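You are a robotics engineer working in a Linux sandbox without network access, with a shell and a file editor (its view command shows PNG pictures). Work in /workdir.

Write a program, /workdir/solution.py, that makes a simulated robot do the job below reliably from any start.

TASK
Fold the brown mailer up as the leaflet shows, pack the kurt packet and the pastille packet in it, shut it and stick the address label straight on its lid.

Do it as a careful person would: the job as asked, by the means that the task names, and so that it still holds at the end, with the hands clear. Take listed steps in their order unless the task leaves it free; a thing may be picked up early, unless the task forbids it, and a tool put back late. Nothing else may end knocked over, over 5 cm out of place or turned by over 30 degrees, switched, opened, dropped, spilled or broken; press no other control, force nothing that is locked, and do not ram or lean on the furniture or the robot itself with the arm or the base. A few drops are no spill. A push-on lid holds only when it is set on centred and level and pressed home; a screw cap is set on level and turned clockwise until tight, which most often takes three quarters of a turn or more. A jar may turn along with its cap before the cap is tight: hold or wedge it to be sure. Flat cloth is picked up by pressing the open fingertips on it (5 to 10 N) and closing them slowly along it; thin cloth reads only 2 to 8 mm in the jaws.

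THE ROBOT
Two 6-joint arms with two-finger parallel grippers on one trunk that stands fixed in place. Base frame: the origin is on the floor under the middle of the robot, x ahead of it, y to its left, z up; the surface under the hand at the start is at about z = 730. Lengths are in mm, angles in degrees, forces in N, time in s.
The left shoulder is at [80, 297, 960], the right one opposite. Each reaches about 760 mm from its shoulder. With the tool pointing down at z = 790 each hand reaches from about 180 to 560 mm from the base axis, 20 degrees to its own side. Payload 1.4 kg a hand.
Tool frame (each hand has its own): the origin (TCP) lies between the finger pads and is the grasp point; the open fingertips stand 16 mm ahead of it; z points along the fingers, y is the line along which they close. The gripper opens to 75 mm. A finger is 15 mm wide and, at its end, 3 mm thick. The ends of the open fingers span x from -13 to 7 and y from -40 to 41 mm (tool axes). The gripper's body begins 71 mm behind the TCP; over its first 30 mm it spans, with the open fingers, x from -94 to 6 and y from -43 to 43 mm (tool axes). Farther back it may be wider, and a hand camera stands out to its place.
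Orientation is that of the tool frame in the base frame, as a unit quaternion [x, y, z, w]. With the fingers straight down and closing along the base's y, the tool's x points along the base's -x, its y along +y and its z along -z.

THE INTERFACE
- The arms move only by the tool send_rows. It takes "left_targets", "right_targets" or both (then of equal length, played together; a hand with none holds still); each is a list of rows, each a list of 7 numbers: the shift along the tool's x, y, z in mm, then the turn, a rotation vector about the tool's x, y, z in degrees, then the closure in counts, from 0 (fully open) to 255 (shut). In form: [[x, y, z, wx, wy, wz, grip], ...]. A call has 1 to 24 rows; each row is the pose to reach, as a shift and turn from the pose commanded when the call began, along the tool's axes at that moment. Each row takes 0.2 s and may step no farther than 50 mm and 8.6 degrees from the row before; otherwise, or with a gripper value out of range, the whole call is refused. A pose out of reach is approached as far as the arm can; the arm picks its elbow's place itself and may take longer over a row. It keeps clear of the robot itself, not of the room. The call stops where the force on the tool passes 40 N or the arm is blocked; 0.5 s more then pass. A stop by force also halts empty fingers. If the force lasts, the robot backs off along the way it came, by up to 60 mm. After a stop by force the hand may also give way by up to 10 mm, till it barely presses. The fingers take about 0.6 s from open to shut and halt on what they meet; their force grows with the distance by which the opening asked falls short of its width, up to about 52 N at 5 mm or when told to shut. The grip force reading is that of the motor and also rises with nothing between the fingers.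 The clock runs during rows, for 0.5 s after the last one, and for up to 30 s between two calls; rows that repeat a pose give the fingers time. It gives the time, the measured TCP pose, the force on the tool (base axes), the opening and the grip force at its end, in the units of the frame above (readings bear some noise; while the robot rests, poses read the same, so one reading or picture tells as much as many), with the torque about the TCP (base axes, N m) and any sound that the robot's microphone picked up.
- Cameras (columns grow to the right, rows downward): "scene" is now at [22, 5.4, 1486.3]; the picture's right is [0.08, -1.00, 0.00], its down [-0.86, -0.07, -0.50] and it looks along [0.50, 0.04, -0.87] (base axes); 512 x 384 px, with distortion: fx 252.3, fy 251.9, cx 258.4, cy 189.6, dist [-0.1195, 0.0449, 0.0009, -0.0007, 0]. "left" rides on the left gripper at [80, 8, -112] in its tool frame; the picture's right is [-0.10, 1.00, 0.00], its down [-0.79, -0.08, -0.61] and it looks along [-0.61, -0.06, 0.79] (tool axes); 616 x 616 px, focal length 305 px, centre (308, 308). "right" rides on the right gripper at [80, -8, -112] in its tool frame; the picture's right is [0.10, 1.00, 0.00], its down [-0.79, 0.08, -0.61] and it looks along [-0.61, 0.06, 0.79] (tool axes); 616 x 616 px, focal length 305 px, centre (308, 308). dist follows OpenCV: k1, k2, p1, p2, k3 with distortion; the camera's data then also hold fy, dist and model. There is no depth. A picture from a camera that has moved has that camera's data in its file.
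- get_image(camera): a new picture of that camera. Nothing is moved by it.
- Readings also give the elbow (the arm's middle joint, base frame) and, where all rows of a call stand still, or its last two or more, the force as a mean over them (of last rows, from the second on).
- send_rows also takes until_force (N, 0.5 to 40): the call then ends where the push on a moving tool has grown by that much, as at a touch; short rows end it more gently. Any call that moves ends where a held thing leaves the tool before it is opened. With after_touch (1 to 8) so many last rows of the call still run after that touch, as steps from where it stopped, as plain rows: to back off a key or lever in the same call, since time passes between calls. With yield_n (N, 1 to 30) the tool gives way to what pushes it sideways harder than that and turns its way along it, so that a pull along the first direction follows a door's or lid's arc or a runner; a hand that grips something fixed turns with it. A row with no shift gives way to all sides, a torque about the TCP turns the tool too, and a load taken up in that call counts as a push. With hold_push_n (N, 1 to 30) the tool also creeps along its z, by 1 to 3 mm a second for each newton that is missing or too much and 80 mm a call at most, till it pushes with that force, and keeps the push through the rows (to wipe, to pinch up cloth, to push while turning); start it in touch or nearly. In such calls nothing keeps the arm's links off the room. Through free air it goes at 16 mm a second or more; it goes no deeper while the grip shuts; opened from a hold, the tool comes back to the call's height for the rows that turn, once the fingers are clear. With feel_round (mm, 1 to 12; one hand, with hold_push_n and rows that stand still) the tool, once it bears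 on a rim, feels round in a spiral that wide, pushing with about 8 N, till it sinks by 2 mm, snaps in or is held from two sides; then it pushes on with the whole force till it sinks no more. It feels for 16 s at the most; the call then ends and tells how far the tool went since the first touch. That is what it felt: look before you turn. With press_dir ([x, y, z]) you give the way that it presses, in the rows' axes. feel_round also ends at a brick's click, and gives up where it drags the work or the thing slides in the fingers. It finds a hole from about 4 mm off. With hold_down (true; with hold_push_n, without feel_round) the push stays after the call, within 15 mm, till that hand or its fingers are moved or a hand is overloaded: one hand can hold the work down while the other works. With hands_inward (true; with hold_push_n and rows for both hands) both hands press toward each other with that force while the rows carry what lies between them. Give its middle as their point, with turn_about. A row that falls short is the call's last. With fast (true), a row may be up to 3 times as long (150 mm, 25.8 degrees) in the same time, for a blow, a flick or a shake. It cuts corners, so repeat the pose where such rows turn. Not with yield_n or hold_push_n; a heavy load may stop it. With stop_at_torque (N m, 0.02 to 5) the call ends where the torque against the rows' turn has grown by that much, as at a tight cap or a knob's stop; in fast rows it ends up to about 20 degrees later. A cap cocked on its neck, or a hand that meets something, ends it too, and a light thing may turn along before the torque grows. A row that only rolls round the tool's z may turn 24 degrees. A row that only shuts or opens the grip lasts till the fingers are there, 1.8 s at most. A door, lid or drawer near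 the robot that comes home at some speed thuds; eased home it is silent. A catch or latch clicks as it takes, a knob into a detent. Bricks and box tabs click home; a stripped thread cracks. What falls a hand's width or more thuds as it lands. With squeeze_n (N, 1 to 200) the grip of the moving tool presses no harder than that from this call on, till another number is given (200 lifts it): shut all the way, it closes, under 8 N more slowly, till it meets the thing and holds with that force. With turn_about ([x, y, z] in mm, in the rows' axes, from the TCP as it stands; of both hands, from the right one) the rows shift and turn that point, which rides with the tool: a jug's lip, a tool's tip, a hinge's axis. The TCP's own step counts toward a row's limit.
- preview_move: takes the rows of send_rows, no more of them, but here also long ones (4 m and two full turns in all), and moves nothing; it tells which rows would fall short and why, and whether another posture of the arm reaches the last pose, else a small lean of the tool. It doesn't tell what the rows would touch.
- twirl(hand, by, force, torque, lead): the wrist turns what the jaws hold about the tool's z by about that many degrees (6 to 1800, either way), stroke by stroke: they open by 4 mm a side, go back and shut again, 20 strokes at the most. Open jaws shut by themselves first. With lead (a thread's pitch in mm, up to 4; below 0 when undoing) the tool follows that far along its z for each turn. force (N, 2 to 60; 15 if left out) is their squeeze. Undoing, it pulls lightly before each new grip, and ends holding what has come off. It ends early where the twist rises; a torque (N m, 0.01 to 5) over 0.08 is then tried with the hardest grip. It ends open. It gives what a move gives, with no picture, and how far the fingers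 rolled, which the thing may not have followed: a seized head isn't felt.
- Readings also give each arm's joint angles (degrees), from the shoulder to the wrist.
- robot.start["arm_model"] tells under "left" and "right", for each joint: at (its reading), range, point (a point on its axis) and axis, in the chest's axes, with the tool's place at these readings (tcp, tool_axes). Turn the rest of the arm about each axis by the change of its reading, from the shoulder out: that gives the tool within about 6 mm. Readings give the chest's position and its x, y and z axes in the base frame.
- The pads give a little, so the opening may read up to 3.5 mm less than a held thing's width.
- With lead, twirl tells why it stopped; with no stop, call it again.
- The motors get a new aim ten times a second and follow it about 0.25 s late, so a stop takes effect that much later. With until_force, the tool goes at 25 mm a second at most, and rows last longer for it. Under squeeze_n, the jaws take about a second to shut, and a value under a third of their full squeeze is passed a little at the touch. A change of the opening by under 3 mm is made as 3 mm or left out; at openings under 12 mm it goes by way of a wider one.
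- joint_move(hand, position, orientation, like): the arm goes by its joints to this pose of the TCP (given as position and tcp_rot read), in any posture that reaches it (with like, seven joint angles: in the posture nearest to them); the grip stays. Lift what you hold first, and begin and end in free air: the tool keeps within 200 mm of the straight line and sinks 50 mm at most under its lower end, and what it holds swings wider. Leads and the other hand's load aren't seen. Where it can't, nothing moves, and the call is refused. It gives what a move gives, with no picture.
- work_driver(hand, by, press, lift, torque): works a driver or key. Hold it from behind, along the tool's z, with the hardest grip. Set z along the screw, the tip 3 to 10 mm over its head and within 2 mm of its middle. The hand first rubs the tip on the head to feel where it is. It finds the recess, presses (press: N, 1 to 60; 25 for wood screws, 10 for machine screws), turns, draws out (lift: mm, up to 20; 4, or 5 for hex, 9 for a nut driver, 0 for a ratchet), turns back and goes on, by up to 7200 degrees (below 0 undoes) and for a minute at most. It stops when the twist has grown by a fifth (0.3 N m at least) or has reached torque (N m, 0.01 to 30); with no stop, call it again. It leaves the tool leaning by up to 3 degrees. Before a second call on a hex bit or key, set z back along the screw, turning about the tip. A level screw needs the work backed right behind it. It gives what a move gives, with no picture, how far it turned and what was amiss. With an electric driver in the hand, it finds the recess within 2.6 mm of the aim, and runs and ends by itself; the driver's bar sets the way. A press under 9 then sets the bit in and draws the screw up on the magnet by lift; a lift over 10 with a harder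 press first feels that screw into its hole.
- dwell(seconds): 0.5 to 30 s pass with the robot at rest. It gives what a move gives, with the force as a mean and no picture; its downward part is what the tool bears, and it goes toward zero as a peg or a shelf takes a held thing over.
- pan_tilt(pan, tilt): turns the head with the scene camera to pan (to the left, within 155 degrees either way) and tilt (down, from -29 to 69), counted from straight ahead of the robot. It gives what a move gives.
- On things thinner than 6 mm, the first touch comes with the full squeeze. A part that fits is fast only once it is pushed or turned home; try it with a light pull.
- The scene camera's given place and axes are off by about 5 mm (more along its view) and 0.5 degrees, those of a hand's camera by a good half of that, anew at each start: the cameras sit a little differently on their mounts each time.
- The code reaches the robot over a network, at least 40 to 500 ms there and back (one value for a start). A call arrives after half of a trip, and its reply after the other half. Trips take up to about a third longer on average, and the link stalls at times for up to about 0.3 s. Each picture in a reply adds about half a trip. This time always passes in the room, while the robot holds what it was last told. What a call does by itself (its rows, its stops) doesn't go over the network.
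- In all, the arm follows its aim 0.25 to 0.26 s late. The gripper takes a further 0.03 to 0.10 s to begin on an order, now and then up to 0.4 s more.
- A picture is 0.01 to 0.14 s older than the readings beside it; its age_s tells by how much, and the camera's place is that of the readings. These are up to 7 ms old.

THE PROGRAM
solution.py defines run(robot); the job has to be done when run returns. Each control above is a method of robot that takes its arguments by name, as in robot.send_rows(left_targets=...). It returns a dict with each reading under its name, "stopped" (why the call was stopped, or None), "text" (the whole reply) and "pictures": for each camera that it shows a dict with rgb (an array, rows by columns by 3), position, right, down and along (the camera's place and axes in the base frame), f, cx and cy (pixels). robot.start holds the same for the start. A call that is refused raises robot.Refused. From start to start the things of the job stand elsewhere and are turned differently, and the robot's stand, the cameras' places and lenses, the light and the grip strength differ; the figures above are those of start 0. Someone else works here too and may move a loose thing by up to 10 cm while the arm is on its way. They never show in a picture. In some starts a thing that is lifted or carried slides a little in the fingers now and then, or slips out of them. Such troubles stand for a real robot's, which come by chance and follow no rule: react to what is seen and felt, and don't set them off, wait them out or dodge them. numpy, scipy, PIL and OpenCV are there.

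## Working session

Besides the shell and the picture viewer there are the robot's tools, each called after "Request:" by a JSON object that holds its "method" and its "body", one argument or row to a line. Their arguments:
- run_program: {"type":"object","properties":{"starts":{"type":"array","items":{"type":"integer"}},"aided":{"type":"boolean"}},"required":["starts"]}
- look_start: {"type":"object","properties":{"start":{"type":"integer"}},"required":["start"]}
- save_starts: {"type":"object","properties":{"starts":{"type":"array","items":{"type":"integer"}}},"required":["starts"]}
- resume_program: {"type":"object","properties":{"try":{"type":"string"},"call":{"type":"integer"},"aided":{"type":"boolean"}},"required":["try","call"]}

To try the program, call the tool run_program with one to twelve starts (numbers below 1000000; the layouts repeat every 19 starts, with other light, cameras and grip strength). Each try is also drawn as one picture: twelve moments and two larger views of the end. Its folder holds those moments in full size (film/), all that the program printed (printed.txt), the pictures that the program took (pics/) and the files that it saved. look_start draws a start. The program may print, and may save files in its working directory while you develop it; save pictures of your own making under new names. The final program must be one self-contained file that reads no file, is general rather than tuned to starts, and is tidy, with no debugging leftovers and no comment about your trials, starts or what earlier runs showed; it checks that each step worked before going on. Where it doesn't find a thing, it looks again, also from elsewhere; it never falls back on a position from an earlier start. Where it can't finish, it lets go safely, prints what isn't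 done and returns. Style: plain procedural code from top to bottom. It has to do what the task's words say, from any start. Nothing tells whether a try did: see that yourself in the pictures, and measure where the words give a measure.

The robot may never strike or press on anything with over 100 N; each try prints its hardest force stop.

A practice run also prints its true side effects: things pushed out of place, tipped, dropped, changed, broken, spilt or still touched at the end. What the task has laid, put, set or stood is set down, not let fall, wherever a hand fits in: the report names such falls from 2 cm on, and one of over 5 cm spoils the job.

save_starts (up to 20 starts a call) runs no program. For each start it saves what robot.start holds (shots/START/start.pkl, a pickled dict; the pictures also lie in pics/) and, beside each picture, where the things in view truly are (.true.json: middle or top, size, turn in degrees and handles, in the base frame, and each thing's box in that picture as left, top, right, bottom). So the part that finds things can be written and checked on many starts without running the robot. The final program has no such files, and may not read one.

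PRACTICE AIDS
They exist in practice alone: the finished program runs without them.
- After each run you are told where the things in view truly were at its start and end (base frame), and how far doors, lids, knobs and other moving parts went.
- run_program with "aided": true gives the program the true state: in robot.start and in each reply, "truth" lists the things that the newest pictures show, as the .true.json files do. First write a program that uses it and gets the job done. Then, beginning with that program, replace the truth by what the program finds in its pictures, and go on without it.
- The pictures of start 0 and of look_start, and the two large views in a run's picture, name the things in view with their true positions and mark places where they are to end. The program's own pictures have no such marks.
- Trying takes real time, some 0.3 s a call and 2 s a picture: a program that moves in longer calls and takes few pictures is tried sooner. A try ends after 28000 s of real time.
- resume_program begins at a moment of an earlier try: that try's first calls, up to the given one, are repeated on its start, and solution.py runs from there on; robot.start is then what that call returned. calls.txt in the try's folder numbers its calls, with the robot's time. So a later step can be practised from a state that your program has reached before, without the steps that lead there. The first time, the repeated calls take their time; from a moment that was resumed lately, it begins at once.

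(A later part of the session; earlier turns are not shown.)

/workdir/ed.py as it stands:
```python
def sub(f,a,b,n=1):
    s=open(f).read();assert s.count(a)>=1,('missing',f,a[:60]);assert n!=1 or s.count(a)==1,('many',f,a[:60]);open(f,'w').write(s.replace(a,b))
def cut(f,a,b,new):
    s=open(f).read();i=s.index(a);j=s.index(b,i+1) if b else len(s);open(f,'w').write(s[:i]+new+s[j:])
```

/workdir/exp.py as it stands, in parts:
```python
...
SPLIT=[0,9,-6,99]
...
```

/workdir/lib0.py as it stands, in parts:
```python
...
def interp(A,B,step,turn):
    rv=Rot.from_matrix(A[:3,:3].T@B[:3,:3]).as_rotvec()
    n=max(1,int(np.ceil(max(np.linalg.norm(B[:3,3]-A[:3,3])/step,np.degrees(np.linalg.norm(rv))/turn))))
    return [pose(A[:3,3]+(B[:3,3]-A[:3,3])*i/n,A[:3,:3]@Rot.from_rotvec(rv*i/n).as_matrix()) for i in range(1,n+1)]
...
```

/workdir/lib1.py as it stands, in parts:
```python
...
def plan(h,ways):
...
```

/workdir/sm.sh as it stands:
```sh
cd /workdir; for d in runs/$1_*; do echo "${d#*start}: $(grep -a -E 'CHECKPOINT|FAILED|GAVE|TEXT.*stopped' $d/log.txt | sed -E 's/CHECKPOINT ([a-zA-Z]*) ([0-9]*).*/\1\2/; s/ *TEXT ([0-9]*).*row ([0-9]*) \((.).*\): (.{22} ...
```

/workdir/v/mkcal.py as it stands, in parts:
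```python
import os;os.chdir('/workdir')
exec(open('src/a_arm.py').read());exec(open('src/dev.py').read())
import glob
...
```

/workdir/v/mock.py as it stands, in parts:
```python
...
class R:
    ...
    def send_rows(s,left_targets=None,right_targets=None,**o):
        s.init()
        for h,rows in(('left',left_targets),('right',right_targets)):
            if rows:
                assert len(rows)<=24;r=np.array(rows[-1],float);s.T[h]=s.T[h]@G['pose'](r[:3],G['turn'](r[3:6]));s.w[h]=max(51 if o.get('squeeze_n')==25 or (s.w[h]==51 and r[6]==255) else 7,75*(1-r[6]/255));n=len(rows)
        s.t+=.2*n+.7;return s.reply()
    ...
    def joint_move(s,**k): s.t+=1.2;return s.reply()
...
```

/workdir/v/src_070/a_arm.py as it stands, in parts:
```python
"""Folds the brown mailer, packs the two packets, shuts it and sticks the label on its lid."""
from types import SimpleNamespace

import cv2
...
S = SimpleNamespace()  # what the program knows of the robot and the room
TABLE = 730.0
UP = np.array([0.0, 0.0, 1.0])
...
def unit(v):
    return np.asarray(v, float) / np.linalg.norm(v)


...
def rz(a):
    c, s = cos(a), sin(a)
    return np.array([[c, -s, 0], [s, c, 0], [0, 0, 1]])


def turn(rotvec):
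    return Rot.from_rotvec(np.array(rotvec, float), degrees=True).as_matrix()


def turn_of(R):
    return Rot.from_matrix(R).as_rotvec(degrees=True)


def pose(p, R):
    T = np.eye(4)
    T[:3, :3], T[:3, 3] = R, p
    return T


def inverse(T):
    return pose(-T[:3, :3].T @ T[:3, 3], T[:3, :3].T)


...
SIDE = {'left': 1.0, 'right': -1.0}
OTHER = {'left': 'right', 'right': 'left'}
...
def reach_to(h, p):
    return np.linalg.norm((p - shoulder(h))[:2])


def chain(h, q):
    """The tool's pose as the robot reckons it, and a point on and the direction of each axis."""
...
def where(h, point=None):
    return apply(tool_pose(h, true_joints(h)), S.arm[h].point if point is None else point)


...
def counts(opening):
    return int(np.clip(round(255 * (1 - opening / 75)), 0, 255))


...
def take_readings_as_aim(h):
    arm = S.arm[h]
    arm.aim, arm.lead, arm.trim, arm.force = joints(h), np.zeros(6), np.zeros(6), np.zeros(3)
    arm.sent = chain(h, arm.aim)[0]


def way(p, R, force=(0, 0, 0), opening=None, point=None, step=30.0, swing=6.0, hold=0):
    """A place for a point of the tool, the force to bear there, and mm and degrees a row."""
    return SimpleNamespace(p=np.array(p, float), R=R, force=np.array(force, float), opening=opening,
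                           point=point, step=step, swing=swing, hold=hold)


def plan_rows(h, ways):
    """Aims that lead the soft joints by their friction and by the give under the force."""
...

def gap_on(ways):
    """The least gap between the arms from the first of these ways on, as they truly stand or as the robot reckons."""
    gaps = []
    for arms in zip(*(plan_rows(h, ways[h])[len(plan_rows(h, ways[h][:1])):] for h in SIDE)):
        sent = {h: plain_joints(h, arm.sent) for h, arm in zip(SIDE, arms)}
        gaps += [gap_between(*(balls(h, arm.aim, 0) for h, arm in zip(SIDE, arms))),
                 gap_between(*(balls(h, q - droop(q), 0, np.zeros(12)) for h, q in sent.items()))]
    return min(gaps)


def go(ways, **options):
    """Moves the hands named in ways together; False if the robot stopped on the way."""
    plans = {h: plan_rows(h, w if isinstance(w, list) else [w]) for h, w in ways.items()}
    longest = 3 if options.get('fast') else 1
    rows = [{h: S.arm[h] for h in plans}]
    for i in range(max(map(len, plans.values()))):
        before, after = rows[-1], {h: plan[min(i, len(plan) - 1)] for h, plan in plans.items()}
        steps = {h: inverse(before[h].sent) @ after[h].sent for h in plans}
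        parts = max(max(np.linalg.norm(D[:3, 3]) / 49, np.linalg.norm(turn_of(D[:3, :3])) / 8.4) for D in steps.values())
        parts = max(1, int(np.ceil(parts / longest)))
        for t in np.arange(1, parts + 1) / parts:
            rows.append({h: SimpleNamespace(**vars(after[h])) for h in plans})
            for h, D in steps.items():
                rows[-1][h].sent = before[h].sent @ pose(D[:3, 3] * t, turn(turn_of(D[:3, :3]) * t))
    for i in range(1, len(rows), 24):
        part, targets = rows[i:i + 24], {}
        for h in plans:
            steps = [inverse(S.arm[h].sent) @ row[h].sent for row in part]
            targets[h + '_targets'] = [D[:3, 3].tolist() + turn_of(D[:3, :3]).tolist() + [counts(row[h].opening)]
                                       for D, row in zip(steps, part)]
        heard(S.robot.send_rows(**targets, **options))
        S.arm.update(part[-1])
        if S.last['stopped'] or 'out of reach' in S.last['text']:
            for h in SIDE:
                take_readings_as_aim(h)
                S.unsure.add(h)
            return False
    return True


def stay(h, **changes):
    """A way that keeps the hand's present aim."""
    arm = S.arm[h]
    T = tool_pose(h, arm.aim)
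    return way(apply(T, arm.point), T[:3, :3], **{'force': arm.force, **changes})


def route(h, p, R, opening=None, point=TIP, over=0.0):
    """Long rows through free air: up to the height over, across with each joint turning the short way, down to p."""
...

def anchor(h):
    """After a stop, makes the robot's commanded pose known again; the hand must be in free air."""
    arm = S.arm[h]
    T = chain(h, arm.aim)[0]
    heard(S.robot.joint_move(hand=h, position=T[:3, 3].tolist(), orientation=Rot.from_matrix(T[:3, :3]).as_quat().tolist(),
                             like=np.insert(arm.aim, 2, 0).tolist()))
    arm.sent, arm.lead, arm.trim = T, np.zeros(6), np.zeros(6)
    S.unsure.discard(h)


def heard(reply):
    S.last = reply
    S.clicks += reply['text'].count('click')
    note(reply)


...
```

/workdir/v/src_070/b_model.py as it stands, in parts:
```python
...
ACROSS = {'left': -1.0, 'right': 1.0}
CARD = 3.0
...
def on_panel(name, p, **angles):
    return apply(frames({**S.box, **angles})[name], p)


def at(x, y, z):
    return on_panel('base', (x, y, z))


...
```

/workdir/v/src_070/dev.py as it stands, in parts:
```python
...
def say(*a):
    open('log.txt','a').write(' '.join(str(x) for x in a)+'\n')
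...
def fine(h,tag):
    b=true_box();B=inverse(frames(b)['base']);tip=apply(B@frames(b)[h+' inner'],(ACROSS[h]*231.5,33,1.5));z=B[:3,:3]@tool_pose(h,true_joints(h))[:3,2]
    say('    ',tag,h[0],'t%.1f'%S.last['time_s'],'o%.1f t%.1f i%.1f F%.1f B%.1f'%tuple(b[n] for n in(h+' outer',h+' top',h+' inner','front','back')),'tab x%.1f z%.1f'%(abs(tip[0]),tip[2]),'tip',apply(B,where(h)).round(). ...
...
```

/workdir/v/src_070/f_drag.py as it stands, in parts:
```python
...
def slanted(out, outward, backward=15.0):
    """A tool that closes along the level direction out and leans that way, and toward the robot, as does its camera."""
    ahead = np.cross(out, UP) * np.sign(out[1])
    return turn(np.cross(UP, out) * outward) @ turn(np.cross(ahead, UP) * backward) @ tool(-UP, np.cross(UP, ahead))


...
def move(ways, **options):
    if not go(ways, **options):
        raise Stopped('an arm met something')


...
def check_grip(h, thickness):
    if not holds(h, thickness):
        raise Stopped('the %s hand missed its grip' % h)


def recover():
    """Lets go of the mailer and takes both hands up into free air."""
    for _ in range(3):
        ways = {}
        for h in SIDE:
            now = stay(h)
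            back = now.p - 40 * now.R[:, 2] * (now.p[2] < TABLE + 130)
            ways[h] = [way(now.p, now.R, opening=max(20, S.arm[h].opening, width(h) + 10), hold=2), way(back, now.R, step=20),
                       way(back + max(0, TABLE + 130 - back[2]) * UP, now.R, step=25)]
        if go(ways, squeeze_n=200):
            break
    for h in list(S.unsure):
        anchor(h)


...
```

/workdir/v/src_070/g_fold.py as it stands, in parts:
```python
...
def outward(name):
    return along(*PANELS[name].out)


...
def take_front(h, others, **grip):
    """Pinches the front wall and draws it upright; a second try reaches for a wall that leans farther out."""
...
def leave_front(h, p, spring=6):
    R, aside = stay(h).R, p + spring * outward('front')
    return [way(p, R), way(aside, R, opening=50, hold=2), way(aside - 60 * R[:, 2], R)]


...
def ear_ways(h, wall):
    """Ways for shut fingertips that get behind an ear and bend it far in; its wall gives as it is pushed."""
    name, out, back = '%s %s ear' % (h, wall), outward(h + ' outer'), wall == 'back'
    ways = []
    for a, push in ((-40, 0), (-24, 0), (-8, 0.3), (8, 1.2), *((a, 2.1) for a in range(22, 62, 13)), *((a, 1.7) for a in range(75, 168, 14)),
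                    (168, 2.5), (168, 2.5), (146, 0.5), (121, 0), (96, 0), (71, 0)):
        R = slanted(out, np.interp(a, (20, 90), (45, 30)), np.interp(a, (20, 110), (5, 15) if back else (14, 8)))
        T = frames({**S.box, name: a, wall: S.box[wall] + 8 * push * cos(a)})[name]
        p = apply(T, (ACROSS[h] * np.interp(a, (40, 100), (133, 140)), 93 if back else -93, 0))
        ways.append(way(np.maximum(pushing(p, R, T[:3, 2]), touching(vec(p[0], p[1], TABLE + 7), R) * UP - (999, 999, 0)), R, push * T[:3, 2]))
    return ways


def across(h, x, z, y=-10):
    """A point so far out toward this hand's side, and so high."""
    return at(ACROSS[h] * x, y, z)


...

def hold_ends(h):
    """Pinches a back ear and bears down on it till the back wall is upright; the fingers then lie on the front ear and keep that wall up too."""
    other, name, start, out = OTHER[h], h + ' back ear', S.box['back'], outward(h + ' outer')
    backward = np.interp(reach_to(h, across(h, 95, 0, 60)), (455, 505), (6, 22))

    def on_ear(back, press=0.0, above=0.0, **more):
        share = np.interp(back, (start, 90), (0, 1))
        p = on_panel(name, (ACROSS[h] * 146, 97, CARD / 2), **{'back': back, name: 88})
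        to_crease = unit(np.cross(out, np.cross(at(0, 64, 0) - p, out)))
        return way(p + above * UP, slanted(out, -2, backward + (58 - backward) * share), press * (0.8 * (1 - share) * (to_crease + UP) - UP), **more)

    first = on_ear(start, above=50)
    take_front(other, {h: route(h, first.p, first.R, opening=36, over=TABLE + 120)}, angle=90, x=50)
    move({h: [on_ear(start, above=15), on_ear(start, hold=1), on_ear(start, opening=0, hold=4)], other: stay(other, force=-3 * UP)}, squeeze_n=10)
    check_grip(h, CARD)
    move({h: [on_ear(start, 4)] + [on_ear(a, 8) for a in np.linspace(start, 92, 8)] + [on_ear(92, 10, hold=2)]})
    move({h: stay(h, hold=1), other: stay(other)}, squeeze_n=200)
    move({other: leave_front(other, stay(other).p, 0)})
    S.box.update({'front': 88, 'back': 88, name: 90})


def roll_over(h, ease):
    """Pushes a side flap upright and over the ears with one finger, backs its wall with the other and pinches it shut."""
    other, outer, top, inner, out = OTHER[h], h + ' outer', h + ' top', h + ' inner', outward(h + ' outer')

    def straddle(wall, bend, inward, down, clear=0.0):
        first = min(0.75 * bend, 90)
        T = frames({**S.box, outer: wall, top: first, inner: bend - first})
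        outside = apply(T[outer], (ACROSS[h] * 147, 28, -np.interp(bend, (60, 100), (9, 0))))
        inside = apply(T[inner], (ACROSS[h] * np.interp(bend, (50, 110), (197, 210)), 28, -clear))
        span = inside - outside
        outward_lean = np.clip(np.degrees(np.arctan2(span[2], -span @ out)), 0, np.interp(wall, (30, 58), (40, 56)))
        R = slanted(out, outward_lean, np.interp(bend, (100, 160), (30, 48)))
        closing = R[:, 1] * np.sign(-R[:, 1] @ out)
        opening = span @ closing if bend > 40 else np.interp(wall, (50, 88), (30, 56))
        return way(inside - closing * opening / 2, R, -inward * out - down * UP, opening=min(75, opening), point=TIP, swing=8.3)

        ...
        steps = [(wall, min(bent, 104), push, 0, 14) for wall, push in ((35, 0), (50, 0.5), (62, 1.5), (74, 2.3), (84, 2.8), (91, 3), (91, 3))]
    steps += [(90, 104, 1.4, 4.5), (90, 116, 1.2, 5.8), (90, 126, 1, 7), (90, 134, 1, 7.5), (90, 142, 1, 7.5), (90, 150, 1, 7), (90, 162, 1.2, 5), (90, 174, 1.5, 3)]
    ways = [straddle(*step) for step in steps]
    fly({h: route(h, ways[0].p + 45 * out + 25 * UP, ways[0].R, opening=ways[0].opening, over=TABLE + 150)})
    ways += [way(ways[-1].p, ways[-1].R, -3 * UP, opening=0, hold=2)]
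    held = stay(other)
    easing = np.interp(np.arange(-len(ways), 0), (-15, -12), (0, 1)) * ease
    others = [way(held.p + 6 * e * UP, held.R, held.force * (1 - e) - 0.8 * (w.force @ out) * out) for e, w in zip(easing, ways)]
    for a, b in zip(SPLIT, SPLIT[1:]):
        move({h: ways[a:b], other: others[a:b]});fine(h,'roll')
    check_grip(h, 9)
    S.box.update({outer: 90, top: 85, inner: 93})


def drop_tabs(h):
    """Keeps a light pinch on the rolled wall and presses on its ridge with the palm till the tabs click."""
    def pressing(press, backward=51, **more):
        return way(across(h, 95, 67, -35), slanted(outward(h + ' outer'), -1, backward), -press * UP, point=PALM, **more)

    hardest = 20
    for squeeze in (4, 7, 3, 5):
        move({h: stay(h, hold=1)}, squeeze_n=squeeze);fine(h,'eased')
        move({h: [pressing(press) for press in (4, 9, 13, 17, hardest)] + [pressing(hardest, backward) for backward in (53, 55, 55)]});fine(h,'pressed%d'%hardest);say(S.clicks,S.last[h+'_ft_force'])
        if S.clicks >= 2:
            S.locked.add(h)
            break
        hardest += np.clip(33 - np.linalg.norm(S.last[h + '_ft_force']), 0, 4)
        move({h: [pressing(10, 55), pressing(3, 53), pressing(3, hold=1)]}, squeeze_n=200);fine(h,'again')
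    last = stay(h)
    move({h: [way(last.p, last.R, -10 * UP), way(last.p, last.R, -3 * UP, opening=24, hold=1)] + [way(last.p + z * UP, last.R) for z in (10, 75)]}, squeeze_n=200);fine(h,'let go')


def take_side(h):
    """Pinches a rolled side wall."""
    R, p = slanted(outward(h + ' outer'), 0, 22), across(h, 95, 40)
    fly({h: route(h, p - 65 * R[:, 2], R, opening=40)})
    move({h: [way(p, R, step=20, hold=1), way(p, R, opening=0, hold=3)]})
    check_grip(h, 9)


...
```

```bash
cd /workdir; sh sm.sh 070; grep -a "places" runs/070_start238/log.txt runs/070_start233/log.txt| cut -c1-200; grep -a "fold_ears" runs/070_start238/trace.txt | cut -c1-220; grep -a "fold_ears" runs/070_start233/trace.txt | head -12 | cut -c1-220; cat src/e_things.py | head -75
```

```text
228: ready102 front156 back186 carry204 sideR248 shift263 sideL307 STOP341l ! an arm met something ! lock lockL387 ! the right hand missed its grip ! lock STOP441r ! an arm met something ! lock lockR480 pack530 wings561 shut595 STOP647l ! stage an arm met something GAVE UP the label was not found 701.5 None 
229: ready136 front189 back218 carry236 sideR279 shift294 sideL337 lockL379 STOP399r ! an arm met something ! lock lockR438 STOP452l STOP472l pack502 wings532 shut566 label629 clear632 
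230: ready188 front246 back280 carry300 sideR349 shift366 sideL415 ! the left hand missed its grip ! lock STOP468l GAVE UP it found no way there; nothing moved 472.2 None 
232: ready116 front170 back199 carry217 sideR262 shift276 sideL320 lockL362 STOP382r ! an arm met something ! lock STOP411r ! an arm met something lockR416 GAVE UP it found no way there; nothing moved 463.0 None 
233: ready115 front168 back197 carry215 ! {right front ear: 13, right back ear: 84} sideR275 shift289 sideL332 ! the left hand missed its grip ! lock ! the left hand missed its grip ! lock ! the left hand missed its grip ! lock ! the left hand missed its grip ! lock GAVE UP a side wall would not lock 477.0 None 
234: ready165 front219 back248 carry266 sideR309 shift323 sideL366 lockL408 STOP427r ! an arm met something ! lock lockR465 pack512 wings543 ! {lid: 72, tuck: 43} ! an arm met something ! {tuck: 42} ! {tuck: 34} ! {tuck: 34} GAVE UP the tuck stays straight 626.2 None 
235: ready128 front185 back216 carry235 sideR282 shift297 sideL344 ! the left hand missed its grip ! lock ! the front wall was missed ! lock ! the front wall was missed ! lock STOP459r   TEXT 463.8 [stopped (right hand): the force on the tool passed its limit at 40 N (the readings are from after the stop); the commanded pose is now the measured one] GAVE UP it found no way there; nothing moved 463.8 stopped (right hand): the force on the tool passed its limit at 40 N (the readings are from after the stop); the commanded pose is now the measured one 
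236: STOP54l ready198 front253 back284 carry302 sideR348 shift363 sideL409 ! the left hand missed its grip ! lock STOP478l ! an arm met something GAVE UP the mailer is not where or as it should be 491.2 None 
237: ready134 front226 back256 carry275 sideR320 shift335 sideL380 ! the left hand missed its grip ! lock ! the left hand missed its grip ! lock ! the left hand missed its grip ! lock ! the left hand missed its grip ! lock GAVE UP a side wall would not lock 531.4 None 
238: ready219 front274 back308 carry329 ! {right front ear: 18, right back ear: 88} ! {right front ear: 15, right back ear: 89} ! {right front ear: 20, right back ear: 89} GAVE UP an ear stays out 393.6 None 
240: ready184 front240 back272 carry291 sideR337 shift353 sideL400 ! the left hand missed its grip ! lock GAVE UP it found no way there; nothing moved 452.0 None 
241: ready103 front177 back207 carry226 sideR271 shift285 sideL330 lockL373 STOP394r ! an arm met something ! lock STOP416r ! an arm met something ! lock STOP438r ! an arm met something ! lock lockR479 pack529 wings561 ! an arm met something ! {tuck: 25} ! {tuck: 43} ! {tuck: 41} GAVE UP the tuck stays straight 602.4 None 
runs/070_start238/log.txt:places [410.  85.  -4.] {'right': array([430., 185., -90.]), 'left': array([430. ,  52.5, -90. ])}
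runs/070_start233/log.txt:places [410.  35.  -4.] {'right': array([430., 140., -90.]), 'left': array([430. ,   2.5, -90. ])}
334.2 fold_ears R 168,-118,36 o5,-7,-6 f2,2,3 w0 L 17,-19,26 o1,-8,-1 f1,1,2 w0 box 432,178,731,-90,0 
341.5 fold_ears R 144,-42,103 o-5,1,2 f-1,-2,-3 w0 L 36,-20,2 o3,-4,-3 f0,0,16 w0 box 438,194,731,-94,0 F52 feR26
344.1 fold_ears R 179,101,33 o3,-3,-2 f1,2,2 w0 box 438,194,731,-94,0 
351.6 fold_ears R 139,61,111 o-3,4,3 f-1,0,-3 w0 box 438,194,731,-94,0 B30 beR87 lid0
353.4 fold_ears L 37,-1,116 o4,14,10 f0,-1,-2 w0 box 438,194,732,-94,0 
355.6 fold_ears L -185,-51,153 o-5,-1,3 f6,-10,-1 w0 R 219,-22,148 o0,1,-2 f-4,9,-1 w0 box 438,194,732,-94,0 
362.6 fold_ears R 171,-120,26 o7,-6,-9 f2,2,3 w0 L 21,-12,26 o4,-1,-1 f0,1,3 w0 box 438,194,732,-94,0 
369.8 fold_ears R 133,-53,108 o-4,3,1 f-1,-1,-4 w0 L 27,-13,2 o4,-2,-3 f1,0,16 w0 box 439,200,731,-96,0 B31 feR27
371.6 fold_ears L 27,5,116 o5,16,10 f0,0,-2 w0 box 439,200,732,-96,0 lid-1
373.9 fold_ears L -195,-36,151 o-3,0,1 f6,-10,-2 w0 R 208,-25,151 o0,1,1 f5,-9,-1 w0 box 439,200,732,-96,0 
381.0 fold_ears R 172,-119,26 o7,-6,-9 f0,3,2 w0 L 20,-14,25 o3,-3,-2 f0,0,2 w0 box 439,200,732,-96,0 
388.2 fold_ears R 129,-54,107 o-5,2,1 f0,-1,-4 w0 L 24,-12,3 o4,-2,-3 f0,0,16 w0 box 439,203,731,-97,0 B32 feR30
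390.2 fold_ears L 24,1,116 o4,11,10 f0,1,-2 w0 box 439,203,732,-97,0 
392.4 fold_ears L -199,-32,151 o-5,0,1 f7,-10,-2 w0 R 206,-26,151 o1,2,1 f5,-7,-1 w0 box 439,203,732,-97,0 
218.9 fold_ears R 167,-118,34 o5,-8,-6 f1,2,3 w0 L 14,-18,23 o-1,-8,-4 f0,0,2 w0 box 436,131,731,-90,0 
225.7 fold_ears R 141,-37,105 o-3,4,3 f-1,-2,-3 w0 L 28,-16,1 o-1,-3,-5 f1,1,16 w0 box 441,144,731,-94,0 B42 F51 feR21
228.1 fold_ears R 174,103,35 o3,-3,0 f-2,2,2 w0 box 441,144,731,-94,0 
234.6 fold_ears R 134,64,111 o-4,5,3 f-1,-1,-3 w0 box 441,144,731,-94,0 B32 beR83
236.2 fold_ears L 32,2,117 o4,15,12 f-1,-1,-2 w0 box 441,144,732,-94,0 
238.3 fold_ears L -187,-49,151 o-2,-2,1 f4,-9,-2 w0 R 215,-21,149 o1,-1,-1 f-5,8,-1 w0 box 441,144,732,-94,0 
243.8 fold_ears R 169,-119,29 o5,-8,-7 f0,3,2 w0 L 18,-11,26 o3,-2,-1 f1,1,3 w0 box 441,144,732,-94,0 
250.6 fold_ears R 126,-55,110 o-5,4,3 f-1,-2,-5 w0 L 19,-14,1 o1,-4,-5 f2,0,16 w0 box 442,146,731,-94,0 F52 feR87
252.1 fold_ears L 23,3,115 o5,13,10 f0,-2,-3 w0 box 442,146,732,-94,0 
254.1 fold_ears L -200,-30,151 o-3,0,1 f5,-10,-2 w0 R 204,-31,149 o2,0,-1 f4,-9,-2 w0 box 442,146,732,-94,0 
292.7 fold_ears L -163,-112,37 o0,-4,-4 f0,1,3 w0 R -12,-18,24 o3,-8,-3 f-1,2,2 w0 box 437,10,731,-89,0 
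299.3 fold_ears L -127,-38,106 o1,7,4 f0,-2,-4 w0 R -15,-13,5 o-1,-3,0 f1,2,19 w0 box 437,10,731,-89,0 F52 feL86


# ---------------------------------------------------------------- the other things on the table

# Seen from above, each is made of bands (from y, to y, half the width); those of its print add up to its darkness.
LOOKS = {
    'kurt packet': SimpleNamespace(height=21, width=55, reach=60, least=0.83, tint=(-9, 0.0), blue=0.05, paper=-0.45, top=[(-48, 48, 25.5)], print=(
        (33, 41, 26, 0.25), (2, 23, 22, 0.8), (-12, -5, 20, 0.4), (-25, -18, 8.5, 0.4), (-41, -33, 26, 0.25))),
    'pastille packet': SimpleNamespace(height=18, width=48, reach=60, least=0.81, tint=(0.7, 9), blue=-9, paper=-1.5, top=[(-49, 49, 21)], print=(
        (39.5, 46, 23, 0.3), (13, 23.5, 18, 0.7), (-3, 8, 19, 0.7), (-16, -9.5, 17, 0.45), (-28, -21, 8.5, 0.45),
        (-46, -39.5, 23, 0.3))),
    'label': SimpleNamespace(height=75, reach=102, least=0.88, tint=(-9, 0.3), blue=-9, paper=-0.45, top=[(-14, 83, 55), (-47, 0, 35)], print=(
        (-18, 95, 65, 1.6), (-18, 50, 38, -1.6), (-40, -20, 26, 0.6), (33, 43, 28, 0.3)))}
PACKETS = ('kurt packet', 'pastille packet')
CELL = 4.0
MAP_X, MAP_Y = np.arange(100, 950, CELL), np.arange(-720, 720, CELL)


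def table_colour(view):
    """The bare table's redness and brightness in this picture."""
    xs, ys = np.arange(300, 620, 10.0), np.arange(-480, 540, 10.0)
    red, light = (from_above(view, image, TABLE, xs, ys) for image in (view.red, view.light))
    if np.isfinite(red).sum() < 50:
        red, light = view.red, view.light
    bare = np.nanpercentile(red, 25, method='nearest')
    return bare, np.median(light[abs(red - bare) < 0.15])


def summed(image, weight):
    return cv2.filter2D(image, -1, weight.astype(np.float32), borderType=cv2.BORDER_REPLICATE)


def mean(image, weight):
    return summed(image, weight / weight.sum())


def match_print(view, name, z, xs, ys, yaws):
    """For each spot of a map of the level z, how well the thing's print fits there at best, and at which turn."""
    looks, cell = LOOKS[name], xs[1] - xs[0]
    red, light = (from_above(view, image - bare, z, xs, ys).astype(np.float32) for image, bare in zip((view.red, view.light), table_colour(view)))
    unseen = np.isnan(light).astype(np.float32)
    red, light = np.nan_to_num(red), cv2.GaussianBlur(np.nan_to_num(light), (0, 0), 2 / cell)
    half, scores = int(looks.reach / cell), []
    for yaw in yaws:
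        x, y = np.tensordot(rz(-yaw)[:2, :2], np.mgrid[-half:half + 1, -half:half + 1] * cell, 1)

        def band(y0, y1, x1):
            return np.prod(np.clip(np.array([x1 - abs(x), y - y0, y1 - y]) / cell + 0.5, 0, 1), 0).astype(np.float32)

        ink = cv2.GaussianBlur(sum(dark * band(*edges) for *edges, dark in looks.print), (0, 0), 2.5 / cell)
        top = (sum(band(*edges) for edges in looks.top) > 0.5).astype(np.float32)
        basis = np.linalg.qr(np.column_stack([(k * top).ravel() for k in (1, x, y, ink)]))[0].T.reshape(4, *top.shape)
        basis[3] *= -np.sign((basis[3] * ink).sum())
        *shading, printed = (summed(light, k) for k in basis)
        score = printed / np.sqrt(np.maximum(summed(light ** 2, top) - np.sum(np.square(shading), 0), 0.05 ** 2 * top.sum()))
        tint, paper = mean(red, np.maximum(ink, 0) ** 3), np.maximum(basis[3], 0)
        scores.append(score * (tint > looks.tint[0]) * (tint < looks.tint[1]) * (mean(red, paper) - tint > looks.blue)
                      * (mean(light, paper) > looks.paper) * (mean(unseen, top) < 0.08))
    return np.max(scores, 0), np.array(yaws)[np.argmax(scores, 0)]


def find_thing(view, name, floor=TABLE, near=None):
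    """The middle of the thing's top and its turn; None if it isn't seen."""
    z, reach = floor + LOOKS[name].height, LOOKS[name].reach
    low, high = (vec(200, -680), vec(770, 680)) if near is None else (near[:2] - 130, near[:2] + 130)
    xs, ys = (np.arange(a - reach, b + reach, 3.0) for a, b in zip(low, high))
    scores, yaws = match_print(view, name, z, xs, ys, np.arange(-180, 180, 9.0))
    scores[(xs < 195) | (xs > 770)] = 0
    found = []
    for _ in range(6):
        i, j = np.unravel_index(scores.argmax(), scores.shape)
        if scores[i, j] < 0.45:
            break
        scores[np.hypot(xs[:, None] - xs[i], ys - ys[j]) < 14] = 0
        us, vs = (np.arange(-reach - 8, reach + 8.5) + v for v in (xs[i], ys[j]))
```

```bash
cd /workdir; cat ed.py; cat > /tmp/e1.py <<'EOF'
import sys; sys.path.insert(0,'/workdir')
from ed import *
A='src/a_arm.py'
cut(A,'def gap_on(ways):','def stay(h','''def go(ways, **options):
    """Moves the hands named in ways together; False if the robot stopped on the way."""
    plans = {h: plan_rows(h, w if isinstance(w, list) else [w]) for h, w in ways.items()}
    return play([{h: plan[min(i, len(plan) - 1)] for h, plan in plans.items()} for i in range(max(map(len, plans.values())))], **options)


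def play(aims, snaps=0, **options):
    """Sends aims in rows that are short enough; so many times it goes on where card has snapped away from the fingers."""
    hands, longest = list(aims[0]), 3 if options.get('fast') else 1
    rows = [{h: S.arm[h] for h in hands}]
    for after in aims:
        before = rows[-1]
        steps = {h: inverse(before[h].sent) @ after[h].sent for h in hands}
        parts = max(max(np.linalg.norm(D[:3, 3]) / 49, np.linalg.norm(turn_of(D[:3, :3])) / 8.4) for D in steps.values())
        parts = max(1, int(np.ceil(parts / longest)))
        for t in np.arange(1, parts + 1) / parts:
            rows.append({h: SimpleNamespace(**vars(after[h])) for h in hands})
            for h, D in steps.items():
                rows[-1][h].sent = before[h].sent @ pose(D[:3, 3] * t, turn(turn_of(D[:3, :3]) * t))
    for i in range(1, len(rows), 24):
        part, targets = rows[i:i + 24], {}
        for h in hands:
            steps = [inverse(S.arm[h].sent) @ row[h].sent for row in part]
            targets[h + '_targets'] = [D[:3, 3].tolist() + turn_of(D[:3, :3]).tolist() + [counts(row[h].opening)]
                                       for D, row in zip(steps, part)]
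        heard(S.robot.send_rows(**targets, **options))
        stop = re.search(r'stopped in row (\\d+)', S.last['text'])
        done = min(int(stop[1]), len(part)) if stop else len(part)
        S.arm.update({h: SimpleNamespace(**vars(arm)) for h, arm in part[done - 1].items()})
        if S.last['stopped'] or 'out of reach' in S.last['text']:
            for h in SIDE:
                take_readings_as_aim(h)
                S.unsure.add(h)
            return snaps > 0 and 'left the tool' in S.last['text'] and play(rows[i + done - 1:], snaps - 1, **options)
    return True


''')
sub(A,'from types import SimpleNamespace\n','import re\nfrom types import SimpleNamespace\n')
cut(A,'def anchor(h):','def heard(','''def anchor():
    """After a stop, makes the robot's commanded poses known again; the hands must be in free air."""
    for h in sorted(S.unsure):
        arm = S.arm[h]
        T = chain(h, arm.aim)[0]
        try:
            heard(S.robot.joint_move(hand=h, position=T[:3, 3].tolist(), orientation=Rot.from_matrix(T[:3, :3]).as_quat().tolist(),
                                     like=np.insert(arm.aim, 2, 0).tolist()))
        except S.robot.Refused:
            say('  anchor refused', h, arm.aim)
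            continue
        arm.sent, arm.lead, arm.trim = T, np.zeros(6), np.zeros(6)
        S.unsure.discard(h)


''')
F='src/f_drag.py'
sub(F,'''    for h in list(S.unsure):
        anchor(h)
''','''    anchor()
''')
G='src/g_fold.py'
sub(G,"93 if back else -93, 0))","93 if back else -99, 0))")
cut(G,'def hold_ends(h):','def roll_over(','''def hold_ends(h):
    """Pinches a back ear and bears down on it till the back wall is upright; the fingers then lie on the front ear and keep that wall up too."""
    other, name, start, out = OTHER[h], h + ' back ear', S.box['back'], outward(h + ' outer')
    backward = np.interp(reach_to(h, across(h, 95, 0, 60)), (455, 505), (6, 22))

    def on_ear(back, press=0.0, skew=0.0, above=0.0, **more):
        share = np.interp(back, (start, 90), (0, 1))
        skew *= min(1, 2 * share)
        p = on_panel(name, (ACROSS[h] * 146, 97, CARD / 2), **{'back': back, name: 88 + skew})
        R = rz(-0.6 * ACROSS[h] * skew) @ slanted(out, -2, backward + (58 - backward) * share)
        to_crease = unit(np.cross(out, np.cross(at(0, 64, 0) - p, out)))
        return way(p + above * UP, R, press * (0.8 * (1 - share) * (to_crease + UP) - UP), **more)

    first = on_ear(start, above=50)
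    take_front(other, {h: route(h, first.p, first.R, opening=36, over=TABLE + 120)}, angle=90, x=50)
    move({h: [on_ear(start, above=15), on_ear(start, hold=1), on_ear(start, opening=0, hold=4)], other: stay(other, force=-3 * UP)}, squeeze_n=10)
    check_grip(h, CARD)
    ways, angles = [on_ear(start, 4)], np.linspace(start, 92, 8)
    for skew in (5, 9, -4):
        move({h: ways + [on_ear(a, 8, skew) for a in angles] + [on_ear(92, 10, skew, hold=2)]}, snaps=1);say('  ends',skew,where(h)[2]-stay(h).p[2]);fine(other,'ends')
        if where(h)[2] > stay(h).p[2] + 0.5:
            break
        ways, angles = [on_ear(a, press, skew) for a, press in ((88, 5), (78, 2), (68, 2), (64, 3))], (64, 64, 72, 79, 86, 92)
    move({h: stay(h, hold=1), other: stay(other)}, squeeze_n=200)
    move({other: leave_front(other, stay(other).p, 0)})
    S.box.update({'front': 88, 'back': 88, name: 90})


''')
sub(G,'''        first = min(0.75 * bend, 90)
''','''        first, y = min(0.75 * bend, 90), np.interp(bend, (110, 160), (10, 28))
''')
sub(G,"(ACROSS[h] * 147, 28, -np","(ACROSS[h] * 147, y, -np")
sub(G,"(197, 210)), 28, -clear))","(197, 210)), y, -clear))")
sub(G,'''    for a, b in zip(SPLIT, SPLIT[1:]):
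        move({h: ways[a:b], other: others[a:b]});fine(h,'roll')
''','''    move({h: ways, other: others}, snaps=3);fine(h,'roll')
''')
cut(G,'    hardest = 20\n','def take_side(','''    hardest = 19
    for squeeze in (4, 7, 3, 5):
        move({h: stay(h, hold=1)}, squeeze_n=squeeze);fine(h,'eased')
        borne = go({h: [pressing(press) for press in (4, 9, 13, 16, hardest)] + [pressing(hardest, backward) for backward in (53, 55, 55)]}, snaps=2);fine(h,'pressed%d'%hardest);say(S.clicks,S.last[h+'_ft_force'])
        if S.clicks >= 2:
            S.locked.add(h)
            go({h: [pressing(14, 55), pressing(hardest - 4, 55, opening=24, hold=2)]}, snaps=1);fine(h,'seated')
            break
        hardest += np.clip(33 - np.linalg.norm(S.last[h + '_ft_force']), 0, 4) if borne else -3
        move({h: [pressing(10, 55), pressing(3, 53), pressing(3)]}, snaps=1)
        move({h: pressing(3, hold=2)}, squeeze_n=200);fine(h,'again')
    last = pressing(0, 55)
    move({h: [pressing(8, 55), pressing(3, 55, opening=24, hold=1)] + [way(last.p + z * UP, last.R) for z in (10, 75)]}, snaps=1, squeeze_n=200);fine(h,'let go')


''')
EOF
python3 /tmp/e1.py; grep -n "anchor\|unsure" src/*.py; grep -a -A14 "CHECKPOINT sideL" runs/070_start229/log.txt | cut -c1-200;  grep -a "hold_ends" runs/070_start2{29,28,33,41}/trace.txt | cut -c1-200 | head -24
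```

```text
def sub(f,a,b,n=1):
    s=open(f).read();assert s.count(a)>=1,('missing',f,a[:60]);assert n!=1 or s.count(a)==1,('many',f,a[:60]);open(f,'w').write(s.replace(a,b))
def cut(f,a,b,new):
    s=open(f).read();i=s.index(a);j=s.index(b,i+1) if b else len(s);open(f,'w').write(s[:i]+new+s[j:])
src/a_arm.py:338:                S.unsure.add(h)
src/a_arm.py:396:def anchor():
src/a_arm.py:398:    for h in sorted(S.unsure):
src/a_arm.py:405:            say('  anchor refused', h, arm.aim)
src/a_arm.py:408:        S.unsure.discard(h)
src/a_arm.py:418:    S.robot, S.last, S.unsure, S.clicks, S.locked, S.rounds = robot, robot.start, set(), 0, set(), []
src/e_things.py:100:    blocked = cv2.dilate(drawings, np.ones((45, 36), np.uint8), anchor=(26, 29))  # the leaflet round its drawings
src/f_drag.py:83:    anchor()
CHECKPOINT sideL 337.6
    {feR86, F68, oR37, beR84, feL86, oL39, B38}
    held t356.3 l aim[-73 -59  97] off[7 9 8] w50 box [4 1 1] -0 B86 F92 oL38
     roll l t362.5 o90.4 t42.9 i12.5 F88.0 B88.0 tab x40.6 z105.2 tip [-85  19  69] tilt -44 w53.4 g0 boxtilt 0 z -763 -763 0.0
     roll l t365.7 o87.7 t82.5 i61.2 F88.0 B85.2 tab x54.3 z16.2 tip [-81  16  31] tilt -0 w40.9 g1 boxtilt 1 z -763 1.0 0.0
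     roll l t367.9 o90.3 t68.7 i111.4 F88.0 B88.0 tab x91.8 z3.7 tip [-98  15  16] tilt 0 w8.4 g58 boxtilt 1 z -763 -763 0.0
     eased l t368.9 o90.3 t69.6 i110.4 F88.0 B88.0 tab x91.6 z3.6 tip [-98  16  16] tilt -0 w9.3 g8 boxtilt 1 z -763 -763 0.0
  TEXT 371.6 ['heard: click, click']
     pressed20 l t371.6 o90.4 t92.3 i88.1 F88.0 B88.0 tab x91.7 z0.9 tip [-96 -51  68] tilt 2 w9.9 g6 boxtilt 1 z -763 -763 0.0
2 [-4.8, 0.2, 30.0]
     let go l t373.8 o89.5 t92.6 i86.7 F88.0 B88.0 tab x90.4 z1.0 tip [-88 -39 149] tilt 3 w24.1 g0 boxtilt 1 z -763 -763 0.0
  LOOK 15 t380 share 0.57 x 434(435) y -23(-23) yaw -95(-95) left outer 88(90) left top 94(93) left inner 93(87) front 81(81) back 86(86)
CHECKPOINT lockL 379.5
    {tL93, oR36, feR84, oL90, beR85, iL87}
  LOOK 16 t389 share 0.49 x 431(433) y 102(102) yaw -90(-90)
runs/070_start229/trace.txt:348.7 hold_ends R 94,55,60 o2,0,-2 f2,-7,2 w2 L -51,-63,43 o2,5,1 f-2,-4,2 w2 box 434,-25,732,-91,0 B40 F92 beR92 feL88 feR88 tR0
runs/070_start229/trace.txt:352.9 hold_ends R 92,15,37 o-1,4,5 f0,2,14 w2 box 434,-25,732,-92,0 B86 beR91
runs/070_start229/trace.txt:353.9 hold_ends R 93,14,37 o0,4,4 f0,3,16 w2 L -50,-64,42 o2,5,1 f-3,-5,4 w2 box 434,-25,731,-92,0 beR90
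runs/070_start229/trace.txt:356.3 hold_ends L -70,-54,104 o7,9,8 f0,-2,-2 w50 box 434,-25,731,-91,0 
runs/070_start228/trace.txt:318.1 hold_ends R 94,57,62 o0,1,0 f0,-1,3 w3 L -49,-62,42 o0,8,1 f-2,-4,4 w3 box 439,-38,732,-91,0 B40 F92 beR92 feL88 feR88
runs/070_start228/trace.txt:322.3 hold_ends R 93,13,36 o-3,3,3 f0,3,14 w2 box 439,-38,731,-91,0 B86 beR87
runs/070_start228/trace.txt:323.3 hold_ends R 93,13,36 o-3,3,3 f1,3,14 w2 L -49,-62,42 o0,8,1 f-3,-5,3 w2 box 439,-38,731,-91,0 
runs/070_start228/trace.txt:325.5 hold_ends L -67,-56,104 o6,10,8 f0,-2,-2 w50 box 439,-38,731,-91,0 beR88
runs/070_start228/trace.txt:358.3 hold_ends R 93,15,43 o-2,-3,2 f2,-1,5 w3 L -53,-61,41 o-1,1,-1 f-3,-6,3 w2 box 431,-38,739,-92,7 B83 F87 beR92 wR-1
runs/070_start228/trace.txt:362.4 hold_ends R 94,18,33 o-5,0,1 f1,2,14 w3 box 430,-34,735,-95,2 F91 beR88 feR82 oR8
runs/070_start228/trace.txt:363.4 hold_ends R 93,18,33 o-5,0,1 f0,2,15 w3 L -49,-64,32 o-5,0,-9 f-2,-2,1 w3 box 430,-34,735,-95,2 oR7
runs/070_start228/trace.txt:365.4 hold_ends L -64,-51,104 o6,9,8 f0,-1,-2 w50 box 430,-35,731,-95,0 B86 feR81 oR8
runs/070_start233/trace.txt:343.8 hold_ends R 96,57,64 o0,1,2 f1,-4,5 w2 L -50,-59,43 o2,6,1 f-2,-4,4 w3 box 440,9,732,-90,0 B38 beR92
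runs/070_start233/trace.txt:348.0 hold_ends R 95,8,31 o0,-2,-2 f0,-1,14 w3 box 440,9,731,-91,0 B92 beL88 beR88
runs/070_start233/trace.txt:349.0 hold_ends R 95,8,31 o0,-2,-2 f0,-1,13 w2 L -50,-61,41 o1,5,0 f-2,-5,3 w2 box 440,9,731,-91,0 
runs/070_start233/trace.txt:351.1 hold_ends L -70,-52,102 o4,9,6 f0,-2,-2 w49 box 440,9,731,-91,0 
runs/070_start233/trace.txt:384.8 hold_ends R 96,73,63 o-6,0,1 f1,-3,3 w2 L -46,-58,41 o0,2,-1 f-3,-6,2 w2 box 453,-68,746,-88,14 B42 F81 beR90 oR52
runs/070_start233/trace.txt:389.1 hold_ends R 96,21,53 o-7,12,20 f1,-5,20 w2 box 459,-66,743,-88,8 B85 F84 beL85 feR85 oL46 oR53
runs/070_start233/trace.txt:390.1 hold_ends R 95,20,53 o-8,13,20 f2,-4,18 w2 L -46,-61,33 o-2,7,-8 f-5,-6,-2 w2 box 460,-66,743,-88,8 F86
runs/070_start233/trace.txt:392.5 hold_ends L -57,-71,101 o3,5,4 f0,-1,-2 w50 box 469,-63,731,-92,0 B89 F68 beR86 feR84 iR1 oL45 oR52 tR1
runs/070_start233/trace.txt:419.2 hold_ends R 96,50,60 o-2,-1,-1 f0,2,3 w2 L -48,-59,42 o1,5,1 f-5,-6,3 w3 box 457,-62,732,-87,0 F92 beR92 feL88 lid0
runs/070_start233/trace.txt:423.9 hold_ends R 95,8,30 o-2,-3,-2 f0,-1,14 w2 box 457,-62,731,-87,0 B92 beL88 beR89 lid1 oR51
runs/070_start233/trace.txt:424.9 hold_ends R 95,8,30 o-3,-3,-2 f1,0,13 w2 L -49,-60,41 o1,4,-1 f-7,-9,2 w2 box 457,-62,731,-87,0 
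runs/070_start233/trace.txt:427.1 hold_ends L -69,-51,104 o5,8,8 f-1,-2,-2 w49 box 457,-62,731,-87,0 
```

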